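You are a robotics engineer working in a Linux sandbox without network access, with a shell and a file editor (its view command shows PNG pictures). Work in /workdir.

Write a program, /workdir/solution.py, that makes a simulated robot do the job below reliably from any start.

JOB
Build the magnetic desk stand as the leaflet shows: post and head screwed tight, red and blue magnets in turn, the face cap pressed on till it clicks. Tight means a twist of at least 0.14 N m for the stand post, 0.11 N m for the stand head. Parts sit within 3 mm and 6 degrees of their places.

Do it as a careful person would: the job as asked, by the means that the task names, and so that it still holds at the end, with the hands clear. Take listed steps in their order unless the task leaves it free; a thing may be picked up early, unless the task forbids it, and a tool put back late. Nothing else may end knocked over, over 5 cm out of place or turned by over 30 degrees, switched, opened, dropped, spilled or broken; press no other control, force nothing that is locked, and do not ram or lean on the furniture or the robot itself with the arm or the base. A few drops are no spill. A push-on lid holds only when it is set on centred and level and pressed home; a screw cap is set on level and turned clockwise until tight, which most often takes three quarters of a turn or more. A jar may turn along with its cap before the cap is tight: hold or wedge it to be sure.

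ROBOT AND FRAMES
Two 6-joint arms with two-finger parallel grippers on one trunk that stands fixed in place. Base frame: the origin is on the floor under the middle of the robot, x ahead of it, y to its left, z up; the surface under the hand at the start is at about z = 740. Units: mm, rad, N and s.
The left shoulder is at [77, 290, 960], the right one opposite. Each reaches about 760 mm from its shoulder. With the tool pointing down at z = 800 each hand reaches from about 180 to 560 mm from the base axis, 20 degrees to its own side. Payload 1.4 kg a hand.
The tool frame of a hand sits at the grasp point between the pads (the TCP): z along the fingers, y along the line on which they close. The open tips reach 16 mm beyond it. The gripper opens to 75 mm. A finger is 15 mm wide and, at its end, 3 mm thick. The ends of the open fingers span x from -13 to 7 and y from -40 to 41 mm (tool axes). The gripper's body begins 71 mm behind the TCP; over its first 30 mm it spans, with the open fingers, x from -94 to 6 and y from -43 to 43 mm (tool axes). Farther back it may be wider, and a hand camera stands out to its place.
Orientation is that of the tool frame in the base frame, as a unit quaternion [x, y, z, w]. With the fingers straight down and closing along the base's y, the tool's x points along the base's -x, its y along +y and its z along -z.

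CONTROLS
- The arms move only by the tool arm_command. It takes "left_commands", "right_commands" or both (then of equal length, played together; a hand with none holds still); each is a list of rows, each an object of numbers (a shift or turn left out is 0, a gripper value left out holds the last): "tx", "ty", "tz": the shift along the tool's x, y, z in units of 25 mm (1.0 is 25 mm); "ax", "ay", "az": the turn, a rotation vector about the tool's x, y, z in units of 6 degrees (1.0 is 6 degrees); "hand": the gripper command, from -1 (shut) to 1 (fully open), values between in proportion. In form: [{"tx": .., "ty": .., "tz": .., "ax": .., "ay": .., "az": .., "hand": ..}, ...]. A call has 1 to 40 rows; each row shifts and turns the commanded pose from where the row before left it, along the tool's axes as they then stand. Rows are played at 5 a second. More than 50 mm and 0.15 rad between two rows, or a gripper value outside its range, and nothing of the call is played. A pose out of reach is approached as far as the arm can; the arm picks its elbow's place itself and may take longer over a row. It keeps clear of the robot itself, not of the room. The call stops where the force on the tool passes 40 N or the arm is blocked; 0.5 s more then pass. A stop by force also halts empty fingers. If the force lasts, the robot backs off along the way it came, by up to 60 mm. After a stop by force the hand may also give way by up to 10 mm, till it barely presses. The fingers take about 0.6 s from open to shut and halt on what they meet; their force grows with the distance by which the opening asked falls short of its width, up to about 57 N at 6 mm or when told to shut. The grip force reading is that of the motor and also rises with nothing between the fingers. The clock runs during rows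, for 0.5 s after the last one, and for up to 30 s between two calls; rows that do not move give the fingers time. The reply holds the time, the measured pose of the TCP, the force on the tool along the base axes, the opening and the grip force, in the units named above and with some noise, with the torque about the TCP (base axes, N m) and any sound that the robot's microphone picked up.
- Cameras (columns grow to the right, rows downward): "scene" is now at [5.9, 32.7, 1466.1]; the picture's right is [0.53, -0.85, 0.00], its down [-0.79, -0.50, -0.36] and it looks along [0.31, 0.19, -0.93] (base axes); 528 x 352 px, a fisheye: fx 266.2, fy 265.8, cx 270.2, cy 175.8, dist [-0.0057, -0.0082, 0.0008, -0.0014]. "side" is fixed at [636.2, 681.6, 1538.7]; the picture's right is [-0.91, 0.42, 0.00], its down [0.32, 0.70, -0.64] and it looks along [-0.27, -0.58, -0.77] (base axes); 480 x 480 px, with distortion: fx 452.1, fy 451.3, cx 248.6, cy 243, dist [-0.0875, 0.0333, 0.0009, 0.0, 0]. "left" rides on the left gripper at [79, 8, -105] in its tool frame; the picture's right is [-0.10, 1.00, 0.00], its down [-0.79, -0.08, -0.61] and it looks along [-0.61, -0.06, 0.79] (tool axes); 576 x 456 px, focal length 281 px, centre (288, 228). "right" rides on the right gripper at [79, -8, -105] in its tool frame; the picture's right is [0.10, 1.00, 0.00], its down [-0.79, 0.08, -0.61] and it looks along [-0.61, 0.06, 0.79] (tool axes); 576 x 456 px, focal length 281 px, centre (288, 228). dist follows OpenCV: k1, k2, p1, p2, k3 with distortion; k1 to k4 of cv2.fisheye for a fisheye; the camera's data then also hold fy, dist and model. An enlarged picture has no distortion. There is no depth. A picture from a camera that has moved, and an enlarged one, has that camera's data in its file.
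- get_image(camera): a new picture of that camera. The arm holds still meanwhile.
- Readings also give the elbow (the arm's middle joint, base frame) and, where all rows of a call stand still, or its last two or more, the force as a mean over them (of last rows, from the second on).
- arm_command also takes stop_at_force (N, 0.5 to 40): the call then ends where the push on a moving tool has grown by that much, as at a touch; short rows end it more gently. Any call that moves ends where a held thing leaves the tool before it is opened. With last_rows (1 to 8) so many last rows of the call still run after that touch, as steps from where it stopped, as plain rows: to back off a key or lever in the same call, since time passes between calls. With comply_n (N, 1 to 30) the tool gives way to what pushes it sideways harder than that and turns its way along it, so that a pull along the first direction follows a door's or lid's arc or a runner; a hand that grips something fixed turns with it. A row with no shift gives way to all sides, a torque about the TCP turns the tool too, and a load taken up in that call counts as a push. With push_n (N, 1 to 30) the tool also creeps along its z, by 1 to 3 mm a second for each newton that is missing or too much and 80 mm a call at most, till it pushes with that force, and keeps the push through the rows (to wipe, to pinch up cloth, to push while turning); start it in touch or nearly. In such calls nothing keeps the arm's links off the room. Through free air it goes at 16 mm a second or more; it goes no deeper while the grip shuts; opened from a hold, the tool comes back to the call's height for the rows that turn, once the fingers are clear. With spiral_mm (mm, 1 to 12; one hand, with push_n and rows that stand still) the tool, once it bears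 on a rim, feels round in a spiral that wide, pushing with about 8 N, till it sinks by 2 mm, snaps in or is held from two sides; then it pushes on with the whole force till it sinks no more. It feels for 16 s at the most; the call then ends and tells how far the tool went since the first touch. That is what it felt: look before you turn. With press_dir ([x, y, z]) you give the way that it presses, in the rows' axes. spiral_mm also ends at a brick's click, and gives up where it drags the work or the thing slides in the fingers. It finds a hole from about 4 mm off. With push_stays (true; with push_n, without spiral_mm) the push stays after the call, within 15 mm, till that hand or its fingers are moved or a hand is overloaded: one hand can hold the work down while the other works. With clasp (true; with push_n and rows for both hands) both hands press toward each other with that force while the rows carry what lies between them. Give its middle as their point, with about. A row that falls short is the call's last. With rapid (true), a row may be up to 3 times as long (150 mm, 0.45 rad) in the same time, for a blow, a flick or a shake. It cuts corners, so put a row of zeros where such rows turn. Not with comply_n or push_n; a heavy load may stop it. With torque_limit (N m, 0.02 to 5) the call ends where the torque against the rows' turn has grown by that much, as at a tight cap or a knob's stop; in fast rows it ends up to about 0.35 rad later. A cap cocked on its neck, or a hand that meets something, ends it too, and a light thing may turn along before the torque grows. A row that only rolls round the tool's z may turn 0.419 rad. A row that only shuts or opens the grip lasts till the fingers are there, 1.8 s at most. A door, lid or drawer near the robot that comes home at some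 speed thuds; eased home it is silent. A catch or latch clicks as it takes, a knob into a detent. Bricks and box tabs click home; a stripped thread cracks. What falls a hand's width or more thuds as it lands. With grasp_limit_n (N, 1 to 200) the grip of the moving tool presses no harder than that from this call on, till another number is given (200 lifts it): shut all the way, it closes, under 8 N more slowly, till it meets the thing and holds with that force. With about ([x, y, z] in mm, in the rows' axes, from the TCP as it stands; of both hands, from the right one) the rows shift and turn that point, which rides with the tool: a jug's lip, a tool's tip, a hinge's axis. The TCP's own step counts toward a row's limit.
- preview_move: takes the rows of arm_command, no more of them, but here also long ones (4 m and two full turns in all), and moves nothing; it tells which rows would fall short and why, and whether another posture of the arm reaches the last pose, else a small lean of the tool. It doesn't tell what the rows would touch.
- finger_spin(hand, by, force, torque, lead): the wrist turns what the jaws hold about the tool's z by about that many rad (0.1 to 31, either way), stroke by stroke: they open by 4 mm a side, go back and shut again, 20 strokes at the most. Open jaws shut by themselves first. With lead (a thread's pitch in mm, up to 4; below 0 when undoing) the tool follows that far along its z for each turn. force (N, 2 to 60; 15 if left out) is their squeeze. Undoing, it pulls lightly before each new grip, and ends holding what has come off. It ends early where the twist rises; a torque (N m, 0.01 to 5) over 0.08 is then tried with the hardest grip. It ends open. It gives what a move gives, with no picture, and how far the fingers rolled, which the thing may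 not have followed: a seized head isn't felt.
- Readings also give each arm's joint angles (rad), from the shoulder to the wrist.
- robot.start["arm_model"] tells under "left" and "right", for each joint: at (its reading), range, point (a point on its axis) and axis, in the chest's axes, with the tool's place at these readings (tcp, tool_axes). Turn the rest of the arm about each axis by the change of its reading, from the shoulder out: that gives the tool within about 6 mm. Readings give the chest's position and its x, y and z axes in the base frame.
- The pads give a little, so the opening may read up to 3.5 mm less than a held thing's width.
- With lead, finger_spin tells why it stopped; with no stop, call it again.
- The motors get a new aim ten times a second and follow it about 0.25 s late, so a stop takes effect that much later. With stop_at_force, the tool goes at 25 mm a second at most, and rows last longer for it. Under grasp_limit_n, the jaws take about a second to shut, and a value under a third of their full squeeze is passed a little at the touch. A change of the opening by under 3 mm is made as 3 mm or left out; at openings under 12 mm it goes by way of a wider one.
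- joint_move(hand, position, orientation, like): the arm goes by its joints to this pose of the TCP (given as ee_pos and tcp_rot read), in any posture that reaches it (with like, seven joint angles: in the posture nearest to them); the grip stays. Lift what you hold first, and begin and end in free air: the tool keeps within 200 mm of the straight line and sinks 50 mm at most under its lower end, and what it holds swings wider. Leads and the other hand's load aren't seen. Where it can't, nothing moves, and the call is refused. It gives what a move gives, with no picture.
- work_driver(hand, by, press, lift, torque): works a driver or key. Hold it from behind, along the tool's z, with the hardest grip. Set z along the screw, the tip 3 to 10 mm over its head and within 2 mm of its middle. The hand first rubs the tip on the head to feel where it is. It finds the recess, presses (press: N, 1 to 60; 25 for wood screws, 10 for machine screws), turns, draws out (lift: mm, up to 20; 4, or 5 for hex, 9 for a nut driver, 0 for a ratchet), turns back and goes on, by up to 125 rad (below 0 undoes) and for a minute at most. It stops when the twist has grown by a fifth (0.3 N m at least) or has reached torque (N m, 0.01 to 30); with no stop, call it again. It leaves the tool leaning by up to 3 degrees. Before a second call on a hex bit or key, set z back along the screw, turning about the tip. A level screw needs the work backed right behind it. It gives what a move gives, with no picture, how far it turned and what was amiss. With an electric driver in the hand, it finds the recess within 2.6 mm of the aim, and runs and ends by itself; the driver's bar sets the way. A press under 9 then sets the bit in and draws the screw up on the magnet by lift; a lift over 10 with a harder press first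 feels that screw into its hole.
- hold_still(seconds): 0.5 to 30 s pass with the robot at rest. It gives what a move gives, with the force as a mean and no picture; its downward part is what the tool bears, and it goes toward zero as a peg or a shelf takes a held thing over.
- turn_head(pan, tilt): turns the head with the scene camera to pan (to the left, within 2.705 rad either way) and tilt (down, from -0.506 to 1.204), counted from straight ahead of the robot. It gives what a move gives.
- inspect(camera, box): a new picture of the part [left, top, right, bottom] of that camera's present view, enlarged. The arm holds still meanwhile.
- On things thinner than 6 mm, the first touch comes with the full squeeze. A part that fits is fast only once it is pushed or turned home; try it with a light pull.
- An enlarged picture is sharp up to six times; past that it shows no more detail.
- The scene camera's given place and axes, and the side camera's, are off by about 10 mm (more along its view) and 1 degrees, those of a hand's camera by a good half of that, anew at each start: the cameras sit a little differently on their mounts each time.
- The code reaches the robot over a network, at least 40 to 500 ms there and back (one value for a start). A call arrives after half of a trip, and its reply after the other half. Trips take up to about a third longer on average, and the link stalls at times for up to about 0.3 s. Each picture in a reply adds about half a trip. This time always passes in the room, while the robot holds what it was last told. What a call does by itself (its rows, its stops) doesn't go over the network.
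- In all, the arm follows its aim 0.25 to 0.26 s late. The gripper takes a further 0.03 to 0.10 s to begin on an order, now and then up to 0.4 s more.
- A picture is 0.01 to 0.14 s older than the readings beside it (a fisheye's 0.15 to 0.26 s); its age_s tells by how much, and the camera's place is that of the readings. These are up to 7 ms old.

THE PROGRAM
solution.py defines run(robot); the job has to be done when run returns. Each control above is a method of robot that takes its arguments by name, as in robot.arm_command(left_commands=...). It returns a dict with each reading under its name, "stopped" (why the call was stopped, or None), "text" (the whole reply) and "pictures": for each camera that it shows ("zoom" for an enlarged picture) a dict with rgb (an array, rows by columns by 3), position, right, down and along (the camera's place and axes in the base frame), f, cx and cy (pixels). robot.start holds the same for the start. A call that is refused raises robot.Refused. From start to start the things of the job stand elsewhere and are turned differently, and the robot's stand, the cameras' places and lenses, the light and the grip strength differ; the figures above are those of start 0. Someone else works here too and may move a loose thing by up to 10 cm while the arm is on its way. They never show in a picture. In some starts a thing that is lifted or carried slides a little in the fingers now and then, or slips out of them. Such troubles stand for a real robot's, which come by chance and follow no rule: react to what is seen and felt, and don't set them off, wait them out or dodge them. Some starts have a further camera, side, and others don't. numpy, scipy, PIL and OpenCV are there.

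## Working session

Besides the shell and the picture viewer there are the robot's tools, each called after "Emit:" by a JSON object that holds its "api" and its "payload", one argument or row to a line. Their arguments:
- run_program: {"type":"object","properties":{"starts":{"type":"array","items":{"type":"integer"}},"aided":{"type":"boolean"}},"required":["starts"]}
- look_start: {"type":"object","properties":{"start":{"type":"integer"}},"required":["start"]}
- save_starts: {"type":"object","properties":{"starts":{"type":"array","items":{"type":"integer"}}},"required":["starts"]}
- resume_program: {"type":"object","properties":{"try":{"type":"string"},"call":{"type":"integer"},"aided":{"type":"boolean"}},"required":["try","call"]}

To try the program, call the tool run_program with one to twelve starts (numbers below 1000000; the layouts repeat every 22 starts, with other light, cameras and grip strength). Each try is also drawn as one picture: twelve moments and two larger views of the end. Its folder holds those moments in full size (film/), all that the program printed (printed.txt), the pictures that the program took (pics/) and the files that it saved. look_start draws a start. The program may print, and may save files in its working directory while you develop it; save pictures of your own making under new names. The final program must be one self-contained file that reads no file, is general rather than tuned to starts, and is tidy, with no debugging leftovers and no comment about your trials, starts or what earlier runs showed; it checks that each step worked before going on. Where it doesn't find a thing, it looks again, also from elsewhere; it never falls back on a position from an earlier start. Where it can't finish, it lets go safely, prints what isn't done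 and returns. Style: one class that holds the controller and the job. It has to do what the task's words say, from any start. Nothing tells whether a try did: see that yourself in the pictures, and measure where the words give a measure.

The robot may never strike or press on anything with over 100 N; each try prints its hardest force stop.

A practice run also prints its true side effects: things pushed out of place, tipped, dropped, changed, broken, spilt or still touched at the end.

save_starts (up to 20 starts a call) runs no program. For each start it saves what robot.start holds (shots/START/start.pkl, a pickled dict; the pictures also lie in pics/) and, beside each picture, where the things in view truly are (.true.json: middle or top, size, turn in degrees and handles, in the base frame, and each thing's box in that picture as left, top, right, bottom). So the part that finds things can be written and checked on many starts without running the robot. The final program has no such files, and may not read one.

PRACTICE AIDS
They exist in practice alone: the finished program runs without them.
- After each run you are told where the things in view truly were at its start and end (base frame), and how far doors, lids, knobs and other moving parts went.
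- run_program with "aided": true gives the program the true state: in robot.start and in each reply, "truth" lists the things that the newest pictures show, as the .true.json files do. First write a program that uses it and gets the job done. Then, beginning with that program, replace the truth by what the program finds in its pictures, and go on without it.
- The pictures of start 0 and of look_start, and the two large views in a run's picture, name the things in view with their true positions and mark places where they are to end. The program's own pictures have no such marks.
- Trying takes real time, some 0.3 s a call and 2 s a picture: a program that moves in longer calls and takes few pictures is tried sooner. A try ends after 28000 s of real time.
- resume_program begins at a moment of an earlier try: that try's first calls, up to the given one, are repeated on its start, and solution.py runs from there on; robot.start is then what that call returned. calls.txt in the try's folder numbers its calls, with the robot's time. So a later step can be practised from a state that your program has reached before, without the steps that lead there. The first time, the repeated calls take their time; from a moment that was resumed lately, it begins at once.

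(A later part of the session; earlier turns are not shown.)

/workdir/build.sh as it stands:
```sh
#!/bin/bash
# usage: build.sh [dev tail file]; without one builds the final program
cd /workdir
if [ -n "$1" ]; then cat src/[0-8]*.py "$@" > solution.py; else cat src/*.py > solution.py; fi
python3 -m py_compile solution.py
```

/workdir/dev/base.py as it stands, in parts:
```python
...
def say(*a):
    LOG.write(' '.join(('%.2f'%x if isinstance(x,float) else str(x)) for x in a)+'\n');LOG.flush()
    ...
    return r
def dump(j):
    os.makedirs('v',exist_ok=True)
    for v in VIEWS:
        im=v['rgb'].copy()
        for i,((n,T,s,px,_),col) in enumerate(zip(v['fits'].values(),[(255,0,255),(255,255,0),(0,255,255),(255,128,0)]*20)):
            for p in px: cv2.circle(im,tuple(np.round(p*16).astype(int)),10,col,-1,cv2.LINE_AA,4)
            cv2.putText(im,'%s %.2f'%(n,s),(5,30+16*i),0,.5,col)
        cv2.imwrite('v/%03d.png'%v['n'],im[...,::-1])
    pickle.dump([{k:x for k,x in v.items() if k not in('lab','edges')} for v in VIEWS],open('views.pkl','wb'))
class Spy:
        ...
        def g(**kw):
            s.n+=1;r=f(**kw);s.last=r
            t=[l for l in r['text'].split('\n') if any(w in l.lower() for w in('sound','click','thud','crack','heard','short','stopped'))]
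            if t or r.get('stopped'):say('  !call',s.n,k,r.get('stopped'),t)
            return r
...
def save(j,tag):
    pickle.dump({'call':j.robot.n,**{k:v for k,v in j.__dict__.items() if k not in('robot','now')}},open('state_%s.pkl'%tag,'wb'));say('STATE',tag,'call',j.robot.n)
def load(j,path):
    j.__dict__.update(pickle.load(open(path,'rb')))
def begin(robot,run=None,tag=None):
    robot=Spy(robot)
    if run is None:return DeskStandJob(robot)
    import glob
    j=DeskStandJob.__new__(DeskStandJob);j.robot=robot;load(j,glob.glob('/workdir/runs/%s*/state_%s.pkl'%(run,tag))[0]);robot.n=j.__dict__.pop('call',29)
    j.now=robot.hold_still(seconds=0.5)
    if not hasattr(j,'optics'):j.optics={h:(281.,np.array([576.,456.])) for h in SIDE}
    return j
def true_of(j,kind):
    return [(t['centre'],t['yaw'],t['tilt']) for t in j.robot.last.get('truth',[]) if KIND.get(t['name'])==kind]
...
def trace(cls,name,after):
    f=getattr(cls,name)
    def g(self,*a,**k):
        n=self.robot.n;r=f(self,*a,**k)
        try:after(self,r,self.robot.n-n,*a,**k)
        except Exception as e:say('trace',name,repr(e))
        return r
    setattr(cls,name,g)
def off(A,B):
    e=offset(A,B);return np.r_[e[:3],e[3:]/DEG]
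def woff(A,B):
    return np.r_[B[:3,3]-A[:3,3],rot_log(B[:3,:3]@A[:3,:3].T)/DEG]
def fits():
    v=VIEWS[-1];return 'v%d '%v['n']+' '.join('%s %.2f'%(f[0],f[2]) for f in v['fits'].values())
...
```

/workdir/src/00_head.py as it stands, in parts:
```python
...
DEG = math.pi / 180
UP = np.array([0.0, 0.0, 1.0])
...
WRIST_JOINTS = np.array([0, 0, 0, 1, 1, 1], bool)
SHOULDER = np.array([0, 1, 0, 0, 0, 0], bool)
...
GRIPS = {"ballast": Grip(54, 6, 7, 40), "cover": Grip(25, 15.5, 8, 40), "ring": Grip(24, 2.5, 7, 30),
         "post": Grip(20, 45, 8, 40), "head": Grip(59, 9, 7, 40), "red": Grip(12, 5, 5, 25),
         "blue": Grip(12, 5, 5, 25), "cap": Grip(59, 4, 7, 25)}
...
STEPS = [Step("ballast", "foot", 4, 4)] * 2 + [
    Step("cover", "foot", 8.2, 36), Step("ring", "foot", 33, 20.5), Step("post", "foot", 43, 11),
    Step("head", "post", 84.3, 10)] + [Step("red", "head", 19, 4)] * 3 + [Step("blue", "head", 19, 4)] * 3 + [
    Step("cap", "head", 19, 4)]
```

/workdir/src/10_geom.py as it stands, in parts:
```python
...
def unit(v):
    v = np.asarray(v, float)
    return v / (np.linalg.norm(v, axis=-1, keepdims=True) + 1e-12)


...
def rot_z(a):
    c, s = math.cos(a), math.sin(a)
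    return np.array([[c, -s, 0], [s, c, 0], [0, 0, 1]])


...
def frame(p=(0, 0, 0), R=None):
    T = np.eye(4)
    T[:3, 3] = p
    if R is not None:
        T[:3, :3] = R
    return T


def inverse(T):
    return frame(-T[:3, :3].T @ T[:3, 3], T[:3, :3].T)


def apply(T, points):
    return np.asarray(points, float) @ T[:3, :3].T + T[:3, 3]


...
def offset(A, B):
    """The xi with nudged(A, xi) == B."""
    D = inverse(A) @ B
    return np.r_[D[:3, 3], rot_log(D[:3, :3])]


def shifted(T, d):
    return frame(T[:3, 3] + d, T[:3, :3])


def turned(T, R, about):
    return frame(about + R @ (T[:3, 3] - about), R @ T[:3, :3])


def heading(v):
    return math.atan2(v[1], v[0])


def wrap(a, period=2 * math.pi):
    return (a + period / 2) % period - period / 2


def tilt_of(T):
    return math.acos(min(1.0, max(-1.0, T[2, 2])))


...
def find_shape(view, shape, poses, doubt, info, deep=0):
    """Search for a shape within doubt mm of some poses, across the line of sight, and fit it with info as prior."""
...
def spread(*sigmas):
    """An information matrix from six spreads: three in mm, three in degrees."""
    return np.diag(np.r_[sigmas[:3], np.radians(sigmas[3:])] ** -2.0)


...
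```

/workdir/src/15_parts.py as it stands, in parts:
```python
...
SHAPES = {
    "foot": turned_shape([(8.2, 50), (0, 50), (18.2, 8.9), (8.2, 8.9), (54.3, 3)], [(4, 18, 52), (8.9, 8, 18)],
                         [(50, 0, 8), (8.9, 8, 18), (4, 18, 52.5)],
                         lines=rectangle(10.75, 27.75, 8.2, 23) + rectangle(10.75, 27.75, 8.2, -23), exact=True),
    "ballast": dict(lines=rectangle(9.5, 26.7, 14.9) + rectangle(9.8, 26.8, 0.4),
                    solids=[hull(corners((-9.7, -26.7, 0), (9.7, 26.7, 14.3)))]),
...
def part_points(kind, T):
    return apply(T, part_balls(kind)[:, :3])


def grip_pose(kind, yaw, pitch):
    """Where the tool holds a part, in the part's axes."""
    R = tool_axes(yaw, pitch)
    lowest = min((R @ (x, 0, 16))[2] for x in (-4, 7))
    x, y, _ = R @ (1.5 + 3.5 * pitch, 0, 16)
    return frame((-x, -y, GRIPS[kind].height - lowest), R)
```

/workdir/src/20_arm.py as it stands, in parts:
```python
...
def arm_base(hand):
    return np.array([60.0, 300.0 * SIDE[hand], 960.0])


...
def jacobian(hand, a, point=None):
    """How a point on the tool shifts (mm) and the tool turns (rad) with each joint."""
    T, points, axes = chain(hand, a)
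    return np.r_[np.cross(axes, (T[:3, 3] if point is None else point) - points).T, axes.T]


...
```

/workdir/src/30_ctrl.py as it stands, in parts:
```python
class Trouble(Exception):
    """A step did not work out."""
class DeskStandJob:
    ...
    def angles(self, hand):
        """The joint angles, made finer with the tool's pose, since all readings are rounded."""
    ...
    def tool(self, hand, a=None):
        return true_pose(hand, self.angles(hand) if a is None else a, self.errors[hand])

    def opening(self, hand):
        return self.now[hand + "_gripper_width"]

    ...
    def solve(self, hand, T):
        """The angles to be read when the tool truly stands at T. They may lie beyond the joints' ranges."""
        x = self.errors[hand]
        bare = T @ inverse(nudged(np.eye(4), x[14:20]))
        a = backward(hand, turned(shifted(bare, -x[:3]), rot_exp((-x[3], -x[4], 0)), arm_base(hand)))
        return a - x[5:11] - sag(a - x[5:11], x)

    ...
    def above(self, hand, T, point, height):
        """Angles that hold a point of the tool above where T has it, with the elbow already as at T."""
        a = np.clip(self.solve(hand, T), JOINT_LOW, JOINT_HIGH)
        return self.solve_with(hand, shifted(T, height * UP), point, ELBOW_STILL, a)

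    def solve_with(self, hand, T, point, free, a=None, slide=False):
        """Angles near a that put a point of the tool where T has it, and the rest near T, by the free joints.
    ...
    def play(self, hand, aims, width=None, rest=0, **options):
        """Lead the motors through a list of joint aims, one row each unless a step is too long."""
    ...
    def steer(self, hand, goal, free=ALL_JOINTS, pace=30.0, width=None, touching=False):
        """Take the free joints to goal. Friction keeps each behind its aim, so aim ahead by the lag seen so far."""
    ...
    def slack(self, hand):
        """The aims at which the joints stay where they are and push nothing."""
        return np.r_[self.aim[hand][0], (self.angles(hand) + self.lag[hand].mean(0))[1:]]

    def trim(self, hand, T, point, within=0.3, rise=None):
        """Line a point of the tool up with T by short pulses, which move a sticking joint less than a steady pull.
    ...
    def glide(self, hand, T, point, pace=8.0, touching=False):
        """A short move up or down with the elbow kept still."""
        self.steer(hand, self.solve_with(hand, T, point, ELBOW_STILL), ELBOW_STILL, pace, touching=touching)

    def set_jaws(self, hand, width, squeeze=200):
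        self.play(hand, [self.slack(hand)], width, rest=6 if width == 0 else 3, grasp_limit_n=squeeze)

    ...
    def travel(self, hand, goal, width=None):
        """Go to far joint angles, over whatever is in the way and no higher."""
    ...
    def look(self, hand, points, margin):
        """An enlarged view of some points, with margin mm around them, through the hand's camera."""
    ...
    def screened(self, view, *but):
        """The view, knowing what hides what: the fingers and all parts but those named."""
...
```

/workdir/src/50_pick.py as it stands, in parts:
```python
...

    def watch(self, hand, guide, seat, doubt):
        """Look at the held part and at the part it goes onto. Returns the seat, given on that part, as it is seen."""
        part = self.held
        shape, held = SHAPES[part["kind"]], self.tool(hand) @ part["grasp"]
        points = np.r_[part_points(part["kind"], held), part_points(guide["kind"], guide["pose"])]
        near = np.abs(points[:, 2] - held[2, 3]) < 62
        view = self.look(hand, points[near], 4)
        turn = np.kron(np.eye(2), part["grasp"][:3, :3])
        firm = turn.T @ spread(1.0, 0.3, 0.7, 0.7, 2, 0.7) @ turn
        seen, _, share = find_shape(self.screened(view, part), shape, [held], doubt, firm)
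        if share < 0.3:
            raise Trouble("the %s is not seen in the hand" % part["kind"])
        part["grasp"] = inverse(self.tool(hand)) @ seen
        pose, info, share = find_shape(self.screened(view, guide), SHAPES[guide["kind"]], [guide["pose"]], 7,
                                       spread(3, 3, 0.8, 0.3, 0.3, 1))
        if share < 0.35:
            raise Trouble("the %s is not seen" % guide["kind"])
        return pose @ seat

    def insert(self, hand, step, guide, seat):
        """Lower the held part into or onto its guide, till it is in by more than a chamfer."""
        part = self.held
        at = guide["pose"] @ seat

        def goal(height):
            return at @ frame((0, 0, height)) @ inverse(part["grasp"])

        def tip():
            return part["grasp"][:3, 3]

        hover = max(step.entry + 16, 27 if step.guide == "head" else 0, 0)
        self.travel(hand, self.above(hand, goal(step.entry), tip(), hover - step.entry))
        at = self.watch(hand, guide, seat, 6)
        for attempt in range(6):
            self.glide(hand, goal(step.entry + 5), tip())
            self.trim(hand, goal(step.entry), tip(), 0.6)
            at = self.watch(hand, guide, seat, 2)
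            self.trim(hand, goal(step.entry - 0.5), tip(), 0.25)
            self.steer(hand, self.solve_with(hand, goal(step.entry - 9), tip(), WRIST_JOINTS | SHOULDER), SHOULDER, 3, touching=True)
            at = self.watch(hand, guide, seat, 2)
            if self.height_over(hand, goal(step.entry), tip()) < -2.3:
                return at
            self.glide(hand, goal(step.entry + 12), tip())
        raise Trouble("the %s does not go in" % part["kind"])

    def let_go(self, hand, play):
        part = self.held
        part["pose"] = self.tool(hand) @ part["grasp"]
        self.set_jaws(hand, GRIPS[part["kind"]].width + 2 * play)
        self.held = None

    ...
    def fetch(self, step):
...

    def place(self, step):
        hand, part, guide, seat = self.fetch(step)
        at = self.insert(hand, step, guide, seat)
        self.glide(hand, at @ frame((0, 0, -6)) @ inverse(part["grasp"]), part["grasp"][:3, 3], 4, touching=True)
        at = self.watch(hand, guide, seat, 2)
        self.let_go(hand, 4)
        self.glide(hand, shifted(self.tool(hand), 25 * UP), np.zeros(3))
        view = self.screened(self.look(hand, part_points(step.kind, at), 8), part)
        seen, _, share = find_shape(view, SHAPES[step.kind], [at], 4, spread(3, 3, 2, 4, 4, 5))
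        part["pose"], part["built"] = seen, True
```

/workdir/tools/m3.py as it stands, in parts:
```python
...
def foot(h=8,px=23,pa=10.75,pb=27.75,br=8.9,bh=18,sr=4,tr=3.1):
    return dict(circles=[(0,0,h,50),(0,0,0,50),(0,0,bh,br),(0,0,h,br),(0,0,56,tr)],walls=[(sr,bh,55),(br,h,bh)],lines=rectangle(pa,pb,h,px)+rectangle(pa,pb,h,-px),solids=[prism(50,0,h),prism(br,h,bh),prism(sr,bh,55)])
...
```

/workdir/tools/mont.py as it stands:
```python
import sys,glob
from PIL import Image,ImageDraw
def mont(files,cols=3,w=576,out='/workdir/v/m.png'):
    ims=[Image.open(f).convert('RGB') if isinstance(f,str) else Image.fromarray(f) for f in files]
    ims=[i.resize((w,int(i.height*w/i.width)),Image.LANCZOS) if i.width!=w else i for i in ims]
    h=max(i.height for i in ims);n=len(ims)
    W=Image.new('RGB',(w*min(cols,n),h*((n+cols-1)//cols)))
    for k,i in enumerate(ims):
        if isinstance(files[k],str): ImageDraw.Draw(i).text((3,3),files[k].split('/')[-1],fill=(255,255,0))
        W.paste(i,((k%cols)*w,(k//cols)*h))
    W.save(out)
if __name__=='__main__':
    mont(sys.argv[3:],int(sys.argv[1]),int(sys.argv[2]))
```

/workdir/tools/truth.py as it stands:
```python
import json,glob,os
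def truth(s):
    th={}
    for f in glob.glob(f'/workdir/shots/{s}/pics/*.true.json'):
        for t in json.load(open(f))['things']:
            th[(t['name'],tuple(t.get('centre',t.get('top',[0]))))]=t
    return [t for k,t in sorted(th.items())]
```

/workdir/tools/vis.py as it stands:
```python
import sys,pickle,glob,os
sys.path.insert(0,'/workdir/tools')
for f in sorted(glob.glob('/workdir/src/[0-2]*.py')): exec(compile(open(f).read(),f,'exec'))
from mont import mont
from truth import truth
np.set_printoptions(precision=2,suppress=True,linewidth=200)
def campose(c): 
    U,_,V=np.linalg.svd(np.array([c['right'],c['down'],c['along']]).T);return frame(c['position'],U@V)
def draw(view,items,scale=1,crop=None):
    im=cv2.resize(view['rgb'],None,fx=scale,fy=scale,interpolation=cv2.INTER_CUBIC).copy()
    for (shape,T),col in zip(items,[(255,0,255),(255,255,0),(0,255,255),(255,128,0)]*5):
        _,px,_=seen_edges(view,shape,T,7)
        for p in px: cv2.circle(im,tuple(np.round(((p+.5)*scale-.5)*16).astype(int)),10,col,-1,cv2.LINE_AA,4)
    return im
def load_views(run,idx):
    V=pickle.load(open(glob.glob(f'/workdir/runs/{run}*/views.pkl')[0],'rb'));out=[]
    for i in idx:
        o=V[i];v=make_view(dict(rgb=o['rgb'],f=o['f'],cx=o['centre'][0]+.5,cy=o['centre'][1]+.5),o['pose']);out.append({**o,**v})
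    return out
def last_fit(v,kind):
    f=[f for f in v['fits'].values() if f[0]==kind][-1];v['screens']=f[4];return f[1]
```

Emit:
{"api": "resume_program", "payload": {
  "try": "018_start0",
  "call": 29
}}

```text
start 0: the program ran to its end; ended at 102 s after 23 calls; force stops 0; side effects: stand foot is still touched; picture: runs/019_start0/film.png
truly, at the start (base frame, mm): ballast weight middle [345.0, 185.0, 759.0], turned -87.0 degrees; ballast weight middle [410.0, 185.0, 759.0], turned -94.0 degrees; foot cover middle [530.0, 374.0, 764.0], turned -153.0 degrees; trim ring middle [365.0, 315.0, 757.0], turned -90.0 degrees; red magnet middle [608.0, 64.0, 746.0], turned 130.0 degrees; blue magnet middle [437.0, -108.0, 758.0], turned 151.0 degrees; red magnet middle [411.0, -69.0, 758.0], turned 22.0 degrees; blue magnet middle [298.0, -106.0, 758.0], turned -91.0 degrees; red magnet middle [400.0, -216.0, 758.0], turned -90.0 degrees; blue magnet middle [340.0, -216.0, 758.0], turned -90.0 degrees; stand post middle [515.0, 185.0, 800.0], turned -90.0 degrees; stand head middle [543.0, -94.0, 763.0], turned 141.0 degrees; face cap middle [572.0, -243.0, 760.0], turned -43.0 degrees; desk stand pallet middle [440.0, 50.0, 751.0], turned -90.0 degrees; stand foot middle [480.0, 50.0, 780.0], turned -90.0 degrees
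truly, at the end (base frame, mm): ballast weight middle [345.0, 185.0, 759.0], turned -87.0 degrees; ballast weight middle [410.0, 185.0, 759.0], turned -94.0 degrees; foot cover middle [530.0, 374.0, 764.0], turned -153.0 degrees; trim ring middle [365.0, 315.0, 757.0], turned -90.0 degrees; red magnet middle [608.0, 64.0, 746.0], turned 130.0 degrees; blue magnet middle [437.0, -108.0, 758.0], turned 151.0 degrees; red magnet middle [411.0, -69.0, 758.0], turned 22.0 degrees; blue magnet middle [298.0, -106.0, 758.0], turned -91.0 degrees; red magnet middle [400.0, -216.0, 758.0], turned -90.0 degrees; blue magnet middle [340.0, -216.0, 758.0], turned -90.0 degrees; stand post middle [515.0, 185.0, 800.0], turned -90.0 degrees; stand head middle [543.0, -94.0, 763.0], turned 141.0 degrees; face cap middle [572.0, -243.0, 760.0], turned -43.0 degrees; stand foot middle [469.0, 52.0, 786.0], turned -91.0 degrees; desk stand pallet middle [440.0, 50.0, 751.0], turned -90.0 degrees; desk stand leaflet middle [746.0, 27.0, 873.0], turned -85.0 degrees
```

```bash
cd /workdir && cat runs/019*/log.txt
```

```text
   steer miss [-0.    1.27  0.08  0.23  0.09 -0.06] at [-0.57  0.75  1.29  0.73  0.06 -0.01] # 32
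open 16.70
grip [ 0.54  0.43  0.97  0.53 -0.62 -0.04] lag [ 0.09 -0.09  0.12  0.01 -0.04  0.06] [-1.1, -0.7, -0.4] [0.03, -0.02, 0.02] 16.70
turn 3 [ 1.25  0.26  1.17  0.39 -0.72 -2.13] lag [ 0.06 -0.09  0.16  0.11 -0.21  0.93] [0.6, -0.3, 1.0] [0.0, 0.02, 0.06] 16.70
turn 6 [ 1.4  -0.28  1.13  0.37 -0.82 -5.17] lag [ 0.13 -0.11  0.18  0.2  -0.24  0.95] [-0.7, -0.6, 0.4] [-0.02, 0.01, 0.05] 16.70
turn 10 [ 0.87 -0.86  1.12  0.02 -0.64 -9.15] lag [ 0.1  -0.08  0.13  0.22  0.13  1.04] [0.1, -1.0, 1.8] [0.06, -0.06, 0.08] 16.70
turn 15 [  0.82  -0.91   1.04   0.14  -0.77 -13.94] lag [ 0.2  -0.05  0.03  0.32 -0.11  1.3 ] [-1.6, -0.9, 1.3] [0.05, 0.0, 0.09] 16.70
back [ 0.1  -1.59  1.16  0.14 -0.57 -1.14] lag [ 0.19 -0.07  0.12  0.17  0.56 -0.81] [0.7, -0.5, -0.8] [0.04, -0.01, -0.01] 16.70
shift 10 [-0.92 -2.32  1.48 -0.3  -1.61 -0.58] lag [-0.26 -0.81  1.46  0.68  0.34 -0.74] [4.7, -1.9, 2.8] [0.01, 0.19, -0.02] 16.70
shift 20 [-8.43 -1.27  1.8  -0.23 -2.07 -0.3 ] lag [-0.43 -0.77  1.41  1.03  0.   -0.72] [5.2, -1.0, 2.0] [-0.02, 0.15, -0.06] 16.70
shift 30 [-18.27  -0.69   1.7   -0.23  -2.    -0.19] lag [-0.53 -0.75  1.35  1.02  0.02 -0.71] [5.1, -1.9, 1.6] [-0.06, 0.13, -0.01] 16.70
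back [ 2.26 -4.75 11.03 -0.66 -1.98  0.23] lag [ 0.39  1.55 -0.67  0.94  0.06  0.69] [-2.2, 1.9, 1.3] [-0.06, -0.04, 0.04] 6.80
lift 10 [ 0.71 -3.49 11.93 -0.42 -1.48  0.15] lag [ 0.35  0.64 -1.11  1.75  0.17  0.59] [-1.9, 0.8, -0.1] [-0.03, -0.03, 0.01] 6.80
lift 20 [-5.53  0.67 14.24  0.64  0.18  0.2 ] lag [ 0.35 -0.16 -1.31  0.78  0.16  0.62] [-1.1, 0.6, -1.5] [-0.03, -0.05, 0.0] 6.80
lift 30 [-7.4   2.3  18.51  1.14  0.91  0.14] lag [ 0.32 -0.88 -1.29  0.6   0.16  0.52] [-2.0, 0.2, -1.9] [-0.03, -0.01, 0.02] 6.80
```

```bash
cd /workdir
python3 - <<'E'
p='src/50_pick.py';s=open(p).read()
a=s.index('    def watch(');b=s.index('    def insert(')
s=s[:a]+'''    def see_stand(self, view, guide, doubt):
        """Measure a built-in part's pose. The stand is loose on the mat, so all of it is taken to have moved along."""
        old = guide["pose"]
        pose, _, share = find_shape(self.screened(view, guide), SHAPES[guide["kind"]], [old], doubt,
                                    spread(doubt / 2, doubt / 2, 0.8, 0.3, 0.3, 3))
        if share < 0.35:
            raise Trouble("the %s is not seen" % guide["kind"])
        move = frame((*pose[:2, 3], old[2, 3]), rot_z(offset(old, pose)[5]) @ old[:3, :3]) @ inverse(old)
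        for part in self.parts:
            if part["built"]:
                part["pose"] = move @ part["pose"]
        return pose

    def watch(self, hand, guide, seat, doubt):
        """Look at the held part and at the part it goes onto. Returns the seat, given on that part, as it is seen."""
        part = self.held
        shape, held = SHAPES[part["kind"]], self.tool(hand) @ part["grasp"]
        points = np.r_[part_points(part["kind"], held), part_points(guide["kind"], guide["pose"])]
        near = np.abs(points[:, 2] - held[2, 3]) < 70
        view = self.look(hand, points[near], 4)
        turn = np.kron(np.eye(2), part["grasp"][:3, :3])
        firm = turn.T @ spread(1.0, 0.3, 0.7, 0.7, 2, 0.7) @ turn
        seen, _, share = find_shape(self.screened(view, part), shape, [held], doubt, firm)
        if share < 0.3:
            raise Trouble("the %s is not seen in the hand" % part["kind"])
        part["grasp"] = inverse(self.tool(hand)) @ seen
        return self.see_stand(view, guide, doubt + 5) @ seat

'''+s[b:]
a=s.index('    def place(')
s=s[:a]+'''    def misfit(self, hand, part, guide, seat):
        """See where a part that was let go has come to lie: how far from its seat (mm), and how tilted."""
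        kind = part["kind"]
        view = self.look(hand, np.r_[part_points(kind, part["pose"]), part_points(guide["kind"], guide["pose"])], 4)
        at = self.see_stand(view, guide, 7) @ seat
        seen, _, share = find_shape(self.screened(view, part), SHAPES[kind], [at], 8, spread(3, 3, 3, 4, 4, 5))
        if share < 0.35:
            raise Trouble("the %s is not seen in its place" % kind)
        part["pose"] = guide["pose"] @ seat @ inverse(at) @ seen
        miss, ray = seen[:3, 3] - at[:3, 3], unit(at[:3, 3] - view["pose"][:3, 3])
        return np.linalg.norm(miss - 0.7 * ray * (miss @ ray)), tilt_of(inverse(at) @ seen)

    def place(self, step):
        hand, part, guide, seat = self.fetch(step)
        at = self.insert(hand, step, guide, seat)
        self.glide(hand, at @ frame((0, 0, -3)) @ inverse(part["grasp"]), part["grasp"][:3, 3], 4, touching=True)
        self.let_go(hand, 4)
        self.glide(hand, shifted(self.tool(hand), 25 * UP), np.zeros(3))
        distance, tilt = self.misfit(hand, part, guide, seat)
        if distance > 2 or tilt > 4.5 * DEG:
            raise Trouble("the %s does not sit right" % step.kind)
        part["built"] = True
'''
open(p,'w').write(s)
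p='dev/base.py';s=open(p).read()
s=s.replace('''def dump(j):
''','''WR=[]
def dump(j):
    pickle.dump(WR,open('wr.pkl','wb'))
''')
s+='''trace(J,'play',lambda j,r,n,h,*a,**k:WR.append((h,j.aim[h].copy(),j.angles(h),j.now[h+'_wrist_force'],j.now[h+'_moment'],j.held and j.held['kind'])))
trace(J,'misfit',lambda j,r,n,h,p,g,s:say('MISFIT',p['kind'],fits(),'dist',float(r[0]),'tilt',r[1]/DEG,off(g['pose']@s,p['pose']),'foot',j.foot['pose'][:2,3],heading(j.foot['pose'][:3,0])/DEG))
def attempt(j,f,*a):
    for k in range(3):
        try:return f(*a)
        except Trouble as e:
            say('TROUBLE',e,'#',j.robot.n)
            h=list(j.out)[0]
            if j.held and j.opening(h)>GRIPS[j.held['kind']].width-5:raise
            j.held=None;j.set_jaws(h,75);j.glide(h,shifted(j.tool(h),30*UP),np.zeros(3))
    raise Trouble('gave up')
'''
open(p,'w').write(s)
E
cat > dev/t4.py <<'E'
VERB=1
def run(robot):
    j=begin(robot,'018','cal')
    try:
        for i,step in enumerate(STEPS[:4]):
            t=time.time();attempt(j,j.place,step)
            say('DONE',step.kind,time.time()-t);save(j,str(i))
        hand,part,guide,seat=attempt(j,j.fetch,STEPS[4]);j.tmp=(hand,seat);save(j,'post')
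    finally:dump(j)
E
./build.sh dev/base.py dev/t4.py
```

```text
(no output)
```

Emit:
{"api": "resume_program", "payload": {
  "try": "018_start0",
  "call": 29
}}

```text
start 0: the program ran to its end; ended at 370 s after 161 calls; force stops 0; side effects: stand post is still touched; picture: runs/020_start0/film.png
truly, at the start (base frame, mm): ballast weight middle [345.0, 185.0, 759.0], turned -87.0 degrees; ballast weight middle [410.0, 185.0, 759.0], turned -94.0 degrees; foot cover middle [530.0, 374.0, 764.0], turned -153.0 degrees; trim ring middle [365.0, 315.0, 757.0], turned -90.0 degrees; red magnet middle [608.0, 64.0, 746.0], turned 130.0 degrees; blue magnet middle [437.0, -108.0, 758.0], turned 151.0 degrees; red magnet middle [411.0, -69.0, 758.0], turned 22.0 degrees; blue magnet middle [298.0, -106.0, 758.0], turned -91.0 degrees; red magnet middle [400.0, -216.0, 758.0], turned -90.0 degrees; blue magnet middle [340.0, -216.0, 758.0], turned -90.0 degrees; stand post middle [515.0, 185.0, 800.0], turned -90.0 degrees; stand head middle [543.0, -94.0, 763.0], turned 141.0 degrees; face cap middle [572.0, -243.0, 760.0], turned -43.0 degrees; desk stand pallet middle [440.0, 50.0, 751.0], turned -90.0 degrees; stand foot middle [480.0, 50.0, 780.0], turned -90.0 degrees
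truly, at the end (base frame, mm): ballast weight middle [456.0, 51.0, 763.0], turned -90.0 degrees; ballast weight middle [504.0, 50.0, 763.0], turned -90.0 degrees; foot cover middle [480.0, 50.0, 774.0], turned 171.0 degrees; trim ring middle [480.0, 50.0, 792.0], turned -98.0 degrees; red magnet middle [608.0, 64.0, 746.0], turned 130.0 degrees; red magnet middle [411.0, -69.0, 758.0], turned 22.0 degrees; blue magnet middle [298.0, -106.0, 758.0], turned -90.0 degrees; red magnet middle [400.0, -216.0, 758.0], turned -90.0 degrees; blue magnet middle [340.0, -216.0, 758.0], turned -90.0 degrees; stand post middle [510.0, 186.0, 818.0], turned -90.0 degrees; stand head middle [543.0, -94.0, 763.0], turned 141.0 degrees; face cap middle [572.0, -243.0, 760.0], turned -43.0 degrees; stand foot middle [480.0, 50.0, 780.0], turned -90.0 degrees; desk stand pallet middle [440.0, 50.0, 751.0], turned -90.0 degrees; desk stand leaflet middle [746.0, 27.0, 873.0], turned -85.0 degrees
```

```bash
cd /workdir && cat runs/020*/log.txt | cut -c1-200
```

```text
 see v0 ballast 0.73 True [409.55 186.66 751.76] tilt 0.06
 see v1 ballast 0.85 True [409.88 185.97 751.57] tilt 0.06
PICK ballast left pitch 10.00 calls 12 open 53.40 grasp [ 3.46 -0.   22.92] # 42
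 watch v2 ballast 0.67 foot 0.77 guide [-0.02 -0.    0.8 ] held [-0.82  1.42 17.24 -0.35 -1.44  0.29] grasp [ 3.08 -0.   22.98]
 watch v3 ballast 0.74 foot 0.78 guide [-0.02  0.    1.2 ] held [ 1.57 -3.57 10.56 -1.65  1.05 -0.18] grasp [ 3.15 -0.   23.11]
 watch v4 ballast 0.76 foot 0.79 guide [-0.01 -0.    0.34] held [-0.29  0.35  1.31 -0.61  1.92  0.  ] grasp [ 3.2   0.03 23.14]
MISFIT ballast v5 foot 0.80 ballast 0.85 dist 0.32 tilt 1.81 [-0.05 -0.07 -0.44  0.26 -1.79  0.56] foot [483.07  49.63] 0.35
DONE ballast 64.11
STATE 0 call 66
   steer miss [ 0.05 -1.39  0.09 -0.69 -0.08  0.14] at [-0.54  0.98  0.91  1.03  0.15 -0.51] # 67
 see v6 ballast 0.79 ballast 0.76 True [344.53 188.41 751.79] tilt 0.03
 see v7 ballast 0.85 ballast 0.68 True [344.68 187.15 751.91] tilt 0.04
PICK ballast left pitch 10.00 calls 15 open 53.40 grasp [ 3.29  0.   22.27] # 81
 watch v8 ballast 0.86 foot 0.80 guide [-0.01  0.    0.12] held [-0.67  1.95 14.82  0.29 -3.49 -0.09] grasp [ 3.03 -0.18 22.41]
 watch v9 ballast 0.83 foot 0.81 guide [-0.02  0.    0.76] held [ 1.42 -1.81  8.97 -2.26 -0.77 -0.3 ] grasp [ 2.94 -0.2  22.62]
 watch v10 ballast 0.86 foot 0.78 guide [-0.01 -0.01 -0.05] held [-0.64  0.35 -0.11 -1.47  0.1  -0.09] grasp [ 2.96 -0.24 22.74]
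MISFIT ballast v11 foot 0.72 ballast 0.88 dist 1.78 tilt 0.74 [-1.22  0.83 -1.   -0.07 -0.74  0.33] foot [482.04  50.12] 0.04
DONE ballast 67.65
STATE 1 call 102
   steer miss [ 0.44 -0.39  2.19  0.   -0.16  0.32] at [0.14 0.68 1.26 0.98 0.04 0.04] # 104
 see v12 cover 0.57 True [532.5  372.85 752.22] tilt 0.10
 see v13 cover 0.58 True [532.63 372.38 752.12] tilt 0.19
   steer miss [-0.05  1.5  -0.    0.45  0.04 -0.04] at [0.13 0.87 1.24 0.8  0.05 0.04] # 119
PICK cover left pitch 10.00 calls 17 open 23.80 grasp [ 5.19  0.   32.09] # 119
   steer miss [-0.25  1.55 -1.83  0.69 -0.    0.11] at [-0.57  0.92  0.99  1.    0.05 -0.  ] # 122
 watch v14 cover 0.59 foot 0.83 guide [-0.01  0.    0.09] held [-0.04 -2.82 47.31 -0.14 -0.82 -0.41] grasp [ 5.72  0.22 31.99]
 watch v15 cover 0.59 foot 0.82 guide [-0.    0.    0.27] held [ 2.56 -0.94 44.13  0.04 -1.12 -0.55] grasp [ 5.81  0.25 31.77]
 watch v16 cover 0.60 foot 0.82 guide [-0.01  0.01 -0.02] held [-1.01  1.1  31.08  0.89  0.3  -0.68] grasp [ 5.9   0.27 31.59]
MISFIT cover v17 foot 0.70 cover 0.54 dist 0.86 tilt 1.11 [0.83 0.28 1.55 0.04 1.11 0.  ] foot [482.8   49.88] 0.52
DONE cover 68.55
STATE 2 call 132
   steer miss [ 0.03 -1.49 -0.19 -0.67 -0.    0.05] at [-0.57  0.92  0.96  1.07  0.05 -0.01] # 133
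 see v18 ring 0.75 True [363.21 316.59 751.94] tilt 0.02
 see v19 ring 0.76 True [364.16 316.52 752.13] tilt 0.13
PICK ring left pitch 10.00 calls 16 open 23.10 grasp [ 3.17 -0.   18.62] # 148
   steer miss [ 0.18 -0.04 -1.22  0.46 -0.09  0.06] at [-0.56  0.91  1.02  0.97  0.12 -0.38] # 150
 watch v20 ring 0.86 foot 0.63 guide [-0.02  0.01 -0.2 ] held [ 5.71  0.05 42.24 -0.91 -1.23  0.05] grasp [ 3.24  0.03 18.79]
 watch v21 ring 0.86 foot 0.64 guide [-0.01  0.   -0.04] held [ 1.44  0.04 26.18 -0.64  0.42  0.21] grasp [ 3.17  0.05 18.79]
   trim 12 False [ 1.83 -1.51  6.35]
 watch v22 ring 0.85 foot 0.68 guide [-0.01  0.02 -0.1 ] held [-1.2   0.24 10.71 -0.06  1.98  0.18] grasp [ 3.23  0.07 18.83]
MISFIT ring v23 foot 0.72 ring 0.72 dist 0.69 tilt 0.38 [-0.46  0.06  0.79  0.37 -0.07 -0.  ] foot [482.57  49.35] 0.52
DONE ring 83.04
STATE 3 call 174
 see v24 post 0.48 True [517.12 182.6  752.03] tilt 0.17
 see v25 post 0.62 True [515.95 183.25 751.92] tilt 0.17
PICK post left pitch 10.00 calls 16 open 19.00 grasp [10.4   0.   60.89] # 190
STATE post call 190
```

```bash
cd /workdir && python3 - <<'E'
import sys;sys.path.insert(0,'tools')
from vis import *
W=pickle.load(open('runs/020_start0/wr.pkl','rb'))
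L=[];Tq=[]
for h,aim,a,F,M,held in W:
    J=jacobian(h,a);tau=J[:3].T@np.array(F)/1000+J[3:].T@np.array(M)
    L.append(aim-a);Tq.append(tau)
L=np.array(L);Tq=np.array(Tq)
for i in range(6):
    A=np.c_[L[:,i],np.ones(len(L))];c=np.linalg.lstsq(A,Tq[:,i],rcond=None)[0]
    print(i,'K %.2f off %.3f'%tuple(c),'res %.3f'%np.std(A@c-Tq[:,i]),'lag sd deg %.2f'%(L[:,i].std()/DEG))
E
python3 tools/mont.py 3 400 runs/020_start0/v/0{15,17,21,23,24,25}.png
```

```text
0 K -18.98 off 0.023 res 0.212 lag sd deg 0.24
1 K 3.03 off 0.261 res 0.418 lag sd deg 0.94
2 K -40.92 off 0.157 res 0.486 lag sd deg 0.45
3 K -16.29 off 0.151 res 0.427 lag sd deg 0.59
4 K -0.24 off -0.005 res 0.086 lag sd deg 0.39
5 K -4.06 off 0.009 res 0.047 lag sd deg 0.34
```

View /workdir/v/m.png

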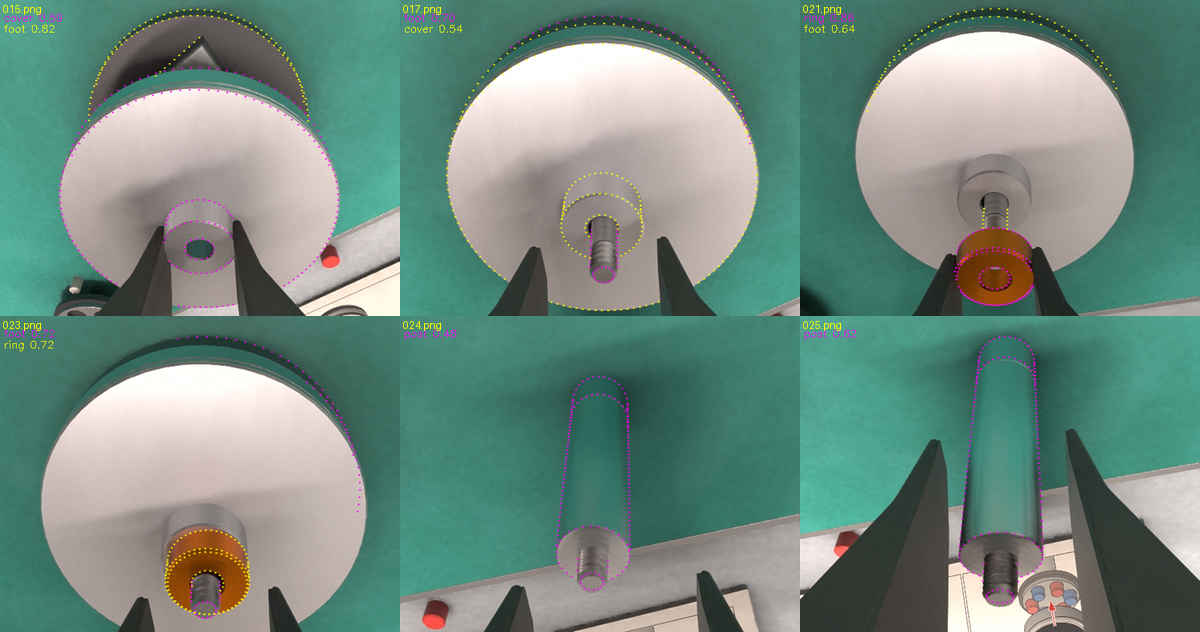

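```bash
cd /workdir && sed -i 's/Step("cover", "foot", 8.2, 36), Step("ring", "foot", 33, 20.5), Step("post", "foot", 43, 11)/Step("cover", "foot", 9.4, 35), Step("ring", "foot", 34.3, 20), Step("post", "foot", 44.3, 10)/' src/00_head.py && cat > dev/t7.py <<'E'
VERB=1
def run(robot):
    j=begin(robot,'020','post');hand,seat=j.tmp;step=STEPS[4];seat[2,3]=step.height;part=j.held;guide=j.foot
    try:
        at=guide['pose']@seat
        goal=lambda h:at@frame((0,0,h))@inverse(part['grasp'])
        tip=lambda:part['grasp'][:3,3]
        j.travel(hand,j.above(hand,goal(step.entry),tip(),16))
        at=j.watch(hand,guide,seat,6)
        j.glide(hand,goal(step.entry+6),tip());j.trim(hand,goal(step.entry+1),tip(),.6)
        at=j.watch(hand,guide,seat,2)
        j.trim(hand,goal(step.entry),tip(),.25)
        j.steer(hand,j.solve_with(hand,goal(step.entry-9),tip(),WRIST_JOINTS|SHOULDER),SHOULDER,3,touching=True)
        at=j.watch(hand,guide,seat,2);say('truth',true_of(j,'post'),true_of(j,'foot'),j.now[hand+'_wrist_force'])
        save(j,'on')
        T0=j.tool(hand);c=at[:3,3];aim0=j.aim[hand].copy();a0=j.solve(hand,T0)
        for k in range(4):
            ps=-np.linspace(0,20,5)[1:]*DEG-k*20*DEG
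            j.play(hand,[aim0+j.solve(hand,turned(T0,rot_z(p),c))-a0 for p in ps],rest=2)
            j.robot.get_image(camera=hand)
            say(k,woff(at,j.tool(hand)@part['grasp']),'lag',(j.aim[hand]-j.angles(hand))/DEG,j.now[hand+'_wrist_force'],j.now[hand+'_moment'],true_of(j,'post'),true_of(j,'foot'))
    finally:dump(j)
E
./build.sh dev/base.py dev/t7.py
```

```text
(no output)
```

Emit:
{"api": "resume_program", "payload": {
  "try": "020_start0",
  "call": 190,
  "aided": true
}}

```text
start 0: the program crashed; ended at 377 s after 4 calls; force stops 0; side effects: stand post is still touched; picture: runs/021_start0/film.png
truly, at the start (base frame, mm): ballast weight middle [345.0, 185.0, 759.0], turned -87.0 degrees; ballast weight middle [410.0, 185.0, 759.0], turned -94.0 degrees; foot cover middle [530.0, 374.0, 764.0], turned -153.0 degrees; trim ring middle [365.0, 315.0, 757.0], turned -90.0 degrees; red magnet middle [608.0, 64.0, 746.0], turned 130.0 degrees; blue magnet middle [437.0, -108.0, 758.0], turned 151.0 degrees; red magnet middle [411.0, -69.0, 758.0], turned 22.0 degrees; blue magnet middle [298.0, -106.0, 758.0], turned -91.0 degrees; red magnet middle [400.0, -216.0, 758.0], turned -90.0 degrees; blue magnet middle [340.0, -216.0, 758.0], turned -90.0 degrees; stand post middle [515.0, 185.0, 800.0], turned -90.0 degrees; stand head middle [543.0, -94.0, 763.0], turned 141.0 degrees; face cap middle [572.0, -243.0, 760.0], turned -43.0 degrees; desk stand pallet middle [440.0, 50.0, 751.0], turned -90.0 degrees; stand foot middle [480.0, 50.0, 780.0], turned -90.0 degrees
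truly, at the end (base frame, mm): ballast weight middle [336.0, 186.0, 759.0], turned -91.0 degrees; ballast weight middle [495.0, 55.0, 763.0], turned -94.0 degrees; foot cover middle [497.0, 38.0, 791.0], turned -176.0 degrees; trim ring middle [642.0, 4.0, 752.0], turned -175.0 degrees; red magnet middle [608.0, 64.0, 746.0], turned 130.0 degrees; red magnet middle [411.0, -69.0, 758.0], turned 22.0 degrees; blue magnet middle [298.0, -106.0, 758.0], turned -91.0 degrees; red magnet middle [400.0, -216.0, 758.0], turned -90.0 degrees; blue magnet middle [340.0, -216.0, 758.0], turned -90.0 degrees; stand post middle [481.0, 49.0, 867.0], turned -110.0 degrees; stand head middle [543.0, -94.0, 763.0], turned 141.0 degrees; face cap middle [572.0, -243.0, 760.0], turned -43.0 degrees; stand foot middle [471.0, 57.0, 780.0], turned -94.0 degrees; desk stand pallet middle [440.0, 50.0, 751.0], turned -90.0 degrees; desk stand leaflet middle [746.0, 27.0, 873.0], turned -85.0 degrees
Traceback (most recent call last):
  File "solution.py", line 1143, in run
    at=j.watch(hand,guide,seat,6)
  File "solution.py", line 1104, in g
    n=self.robot.n;r=f(self,*a,**k)
                     ~^^^^^^^^^^^^^
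  File "solution.py", line 956, in watch
    raise Trouble("the %s is not seen in the hand" % part["kind"])
<run_path>.Trouble: the post is not seen in the hand
```

```bash
cd /workdir && cat runs/021*/log.txt | cut -c1-250; python3 tools/mont.py 3 400 runs/021_start0/v/*.png
```

```text
   steer miss [-0.12  1.89 -0.15  0.52 -0.41 -0.02] at [-0.57  0.91  0.86  1.14  0.06 -0.03] # 193
```

View /workdir/v/m.png

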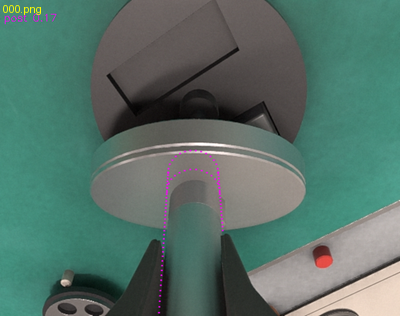

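```bash
cd /workdir && cat > dev/t7.py <<'E'
VERB=0
K=np.array([80,80,80,10,10,10.])
def sweep(j,hand,T,c,psis,push,**opt):
    path=np.array([j.solve(hand,turned(T,rot_z(p),c)) for p in psis])
    low,high=j.lag[hand];way=np.clip(np.gradient(path,axis=0)/(0.1*DEG),-1,1)
    if push:way[:,1]=1;way[:,2]=0
    aims=path+(low+high)/2+way*(high-low)/2
    aims+=[jacobian(hand,a,np.r_[c[:2],T[2,3]])[:3].T@(0,0,-push)/1000/K for a in path]
    j.play(hand,list(aims),rest=2,**opt)
def run(robot):
    j=begin(robot,'018','cal')
    try:
        for i,step in enumerate(STEPS[:4]):attempt(j,j.place,step)
        step=STEPS[4];hand,part,guide,seat=attempt(j,j.fetch,step)
        global VERB;VERB=1
        at=guide['pose']@seat
        goal=lambda h:at@frame((0,0,h))@inverse(part['grasp'])
        tip=lambda:part['grasp'][:3,3]
        j.travel(hand,j.above(hand,goal(step.entry),tip(),16))
        at=j.watch(hand,guide,seat,6)
        j.glide(hand,goal(step.entry+6),tip());j.trim(hand,goal(step.entry+1),tip(),.6)
        at=j.watch(hand,guide,seat,2)
        j.trim(hand,goal(step.entry),tip(),.25)
        j.steer(hand,j.solve_with(hand,goal(step.entry-9),tip(),WRIST_JOINTS|SHOULDER),SHOULDER,3,touching=True)
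        at=j.watch(hand,guide,seat,2);say('truth',true_of(j,'post'),true_of(j,'foot'),j.now[hand+'_wrist_force'])
        def rep(tag):
            now=j.now;j.robot.get_image(camera=hand)
            say(tag,woff(at,j.tool(hand)@part['grasp']),'lag',(j.aim[hand]-j.angles(hand))/DEG,now[hand+'_wrist_force'],now[hand+'_moment'],j.opening(hand),true_of(j,'post'),true_of(j,'foot'),'#',j.robot.n)
        c=at[:3,3];T=j.tool(hand);T=shifted(T,(c-apply(T,tip()))*(1,1,0))
        sweep(j,hand,T,c,-np.linspace(0,60,10)*DEG,4);rep('first')
        for k in range(22):
            z=(j.tool(hand)@part['grasp'])[2,3]
            G=frame((*c[:2],z))@grip_pose('post',heading(c-arm_base(hand)),10.4*DEG)
            here=wrap(heading(j.tool(hand)[:3,1])-heading(G[:3,1]))
            j.play(hand,[j.slack(hand)],34,rest=2)
            sweep(j,hand,G,c,np.linspace(here,80*DEG,22),0)
            j.play(hand,[j.slack(hand)],0,rest=4,grasp_limit_n=30)
            part['grasp']=inverse(turned(G,rot_z(80*DEG),c))@frame((*c[:2],z));
            try:sweep(j,hand,G,c,np.linspace(80,-80,24)*DEG,5,torque_limit=.1)
            except Trouble as e:rep('stop');break
            rep('stroke %d'%k)
        G=j.tool(hand)
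        for k in range(1,14):
            sweep(j,hand,G,c,-np.linspace(k-1,k,3)*1.5*DEG,20);rep('twist %d'%k)
    finally:dump(j)
E
./build.sh dev/base.py dev/t7.py
```

```text
(no output)
```

Emit:
{"api": "resume_program", "payload": {
  "try": "018_start0",
  "call": 29,
  "aided": true
}}

```text
start 0: the program ran to its end; ended at 465 s after 213 calls; force stops 0; side effects: stand post is still touched; picture: runs/022_start0/film.png
truly, at the start (base frame, mm): ballast weight middle [345.0, 185.0, 759.0], turned -87.0 degrees; ballast weight middle [410.0, 185.0, 759.0], turned -94.0 degrees; foot cover middle [530.0, 374.0, 764.0], turned -153.0 degrees; trim ring middle [365.0, 315.0, 757.0], turned -90.0 degrees; red magnet middle [608.0, 64.0, 746.0], turned 130.0 degrees; blue magnet middle [437.0, -108.0, 758.0], turned 151.0 degrees; red magnet middle [411.0, -69.0, 758.0], turned 22.0 degrees; blue magnet middle [298.0, -106.0, 758.0], turned -91.0 degrees; red magnet middle [400.0, -216.0, 758.0], turned -90.0 degrees; blue magnet middle [340.0, -216.0, 758.0], turned -90.0 degrees; stand post middle [515.0, 185.0, 800.0], turned -90.0 degrees; stand head middle [543.0, -94.0, 763.0], turned 141.0 degrees; face cap middle [572.0, -243.0, 760.0], turned -43.0 degrees; desk stand pallet middle [440.0, 50.0, 751.0], turned -90.0 degrees; stand foot middle [480.0, 50.0, 780.0], turned -90.0 degrees
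truly, at the end (base frame, mm): ballast weight middle [458.0, 52.0, 763.0], turned -91.0 degrees; ballast weight middle [504.0, 52.0, 763.0], turned -91.0 degrees; foot cover middle [482.0, 51.0, 774.0], turned 170.0 degrees; trim ring middle [482.0, 51.0, 792.0], turned -114.0 degrees; red magnet middle [608.0, 64.0, 746.0], turned 130.0 degrees; red magnet middle [411.0, -69.0, 758.0], turned 22.0 degrees; blue magnet middle [298.0, -106.0, 758.0], turned -90.0 degrees; red magnet middle [400.0, -216.0, 758.0], turned -90.0 degrees; blue magnet middle [340.0, -216.0, 758.0], turned -90.0 degrees; stand post middle [482.0, 51.0, 848.0], turned -169.0 degrees; stand head middle [543.0, -94.0, 763.0], turned 141.0 degrees; face cap middle [572.0, -243.0, 760.0], turned -43.0 degrees; stand foot middle [482.0, 51.0, 780.0], turned -91.0 degrees; desk stand pallet middle [440.0, 50.0, 751.0], turned -90.0 degrees; desk stand leaflet middle [746.0, 27.0, 873.0], turned -85.0 degrees
```

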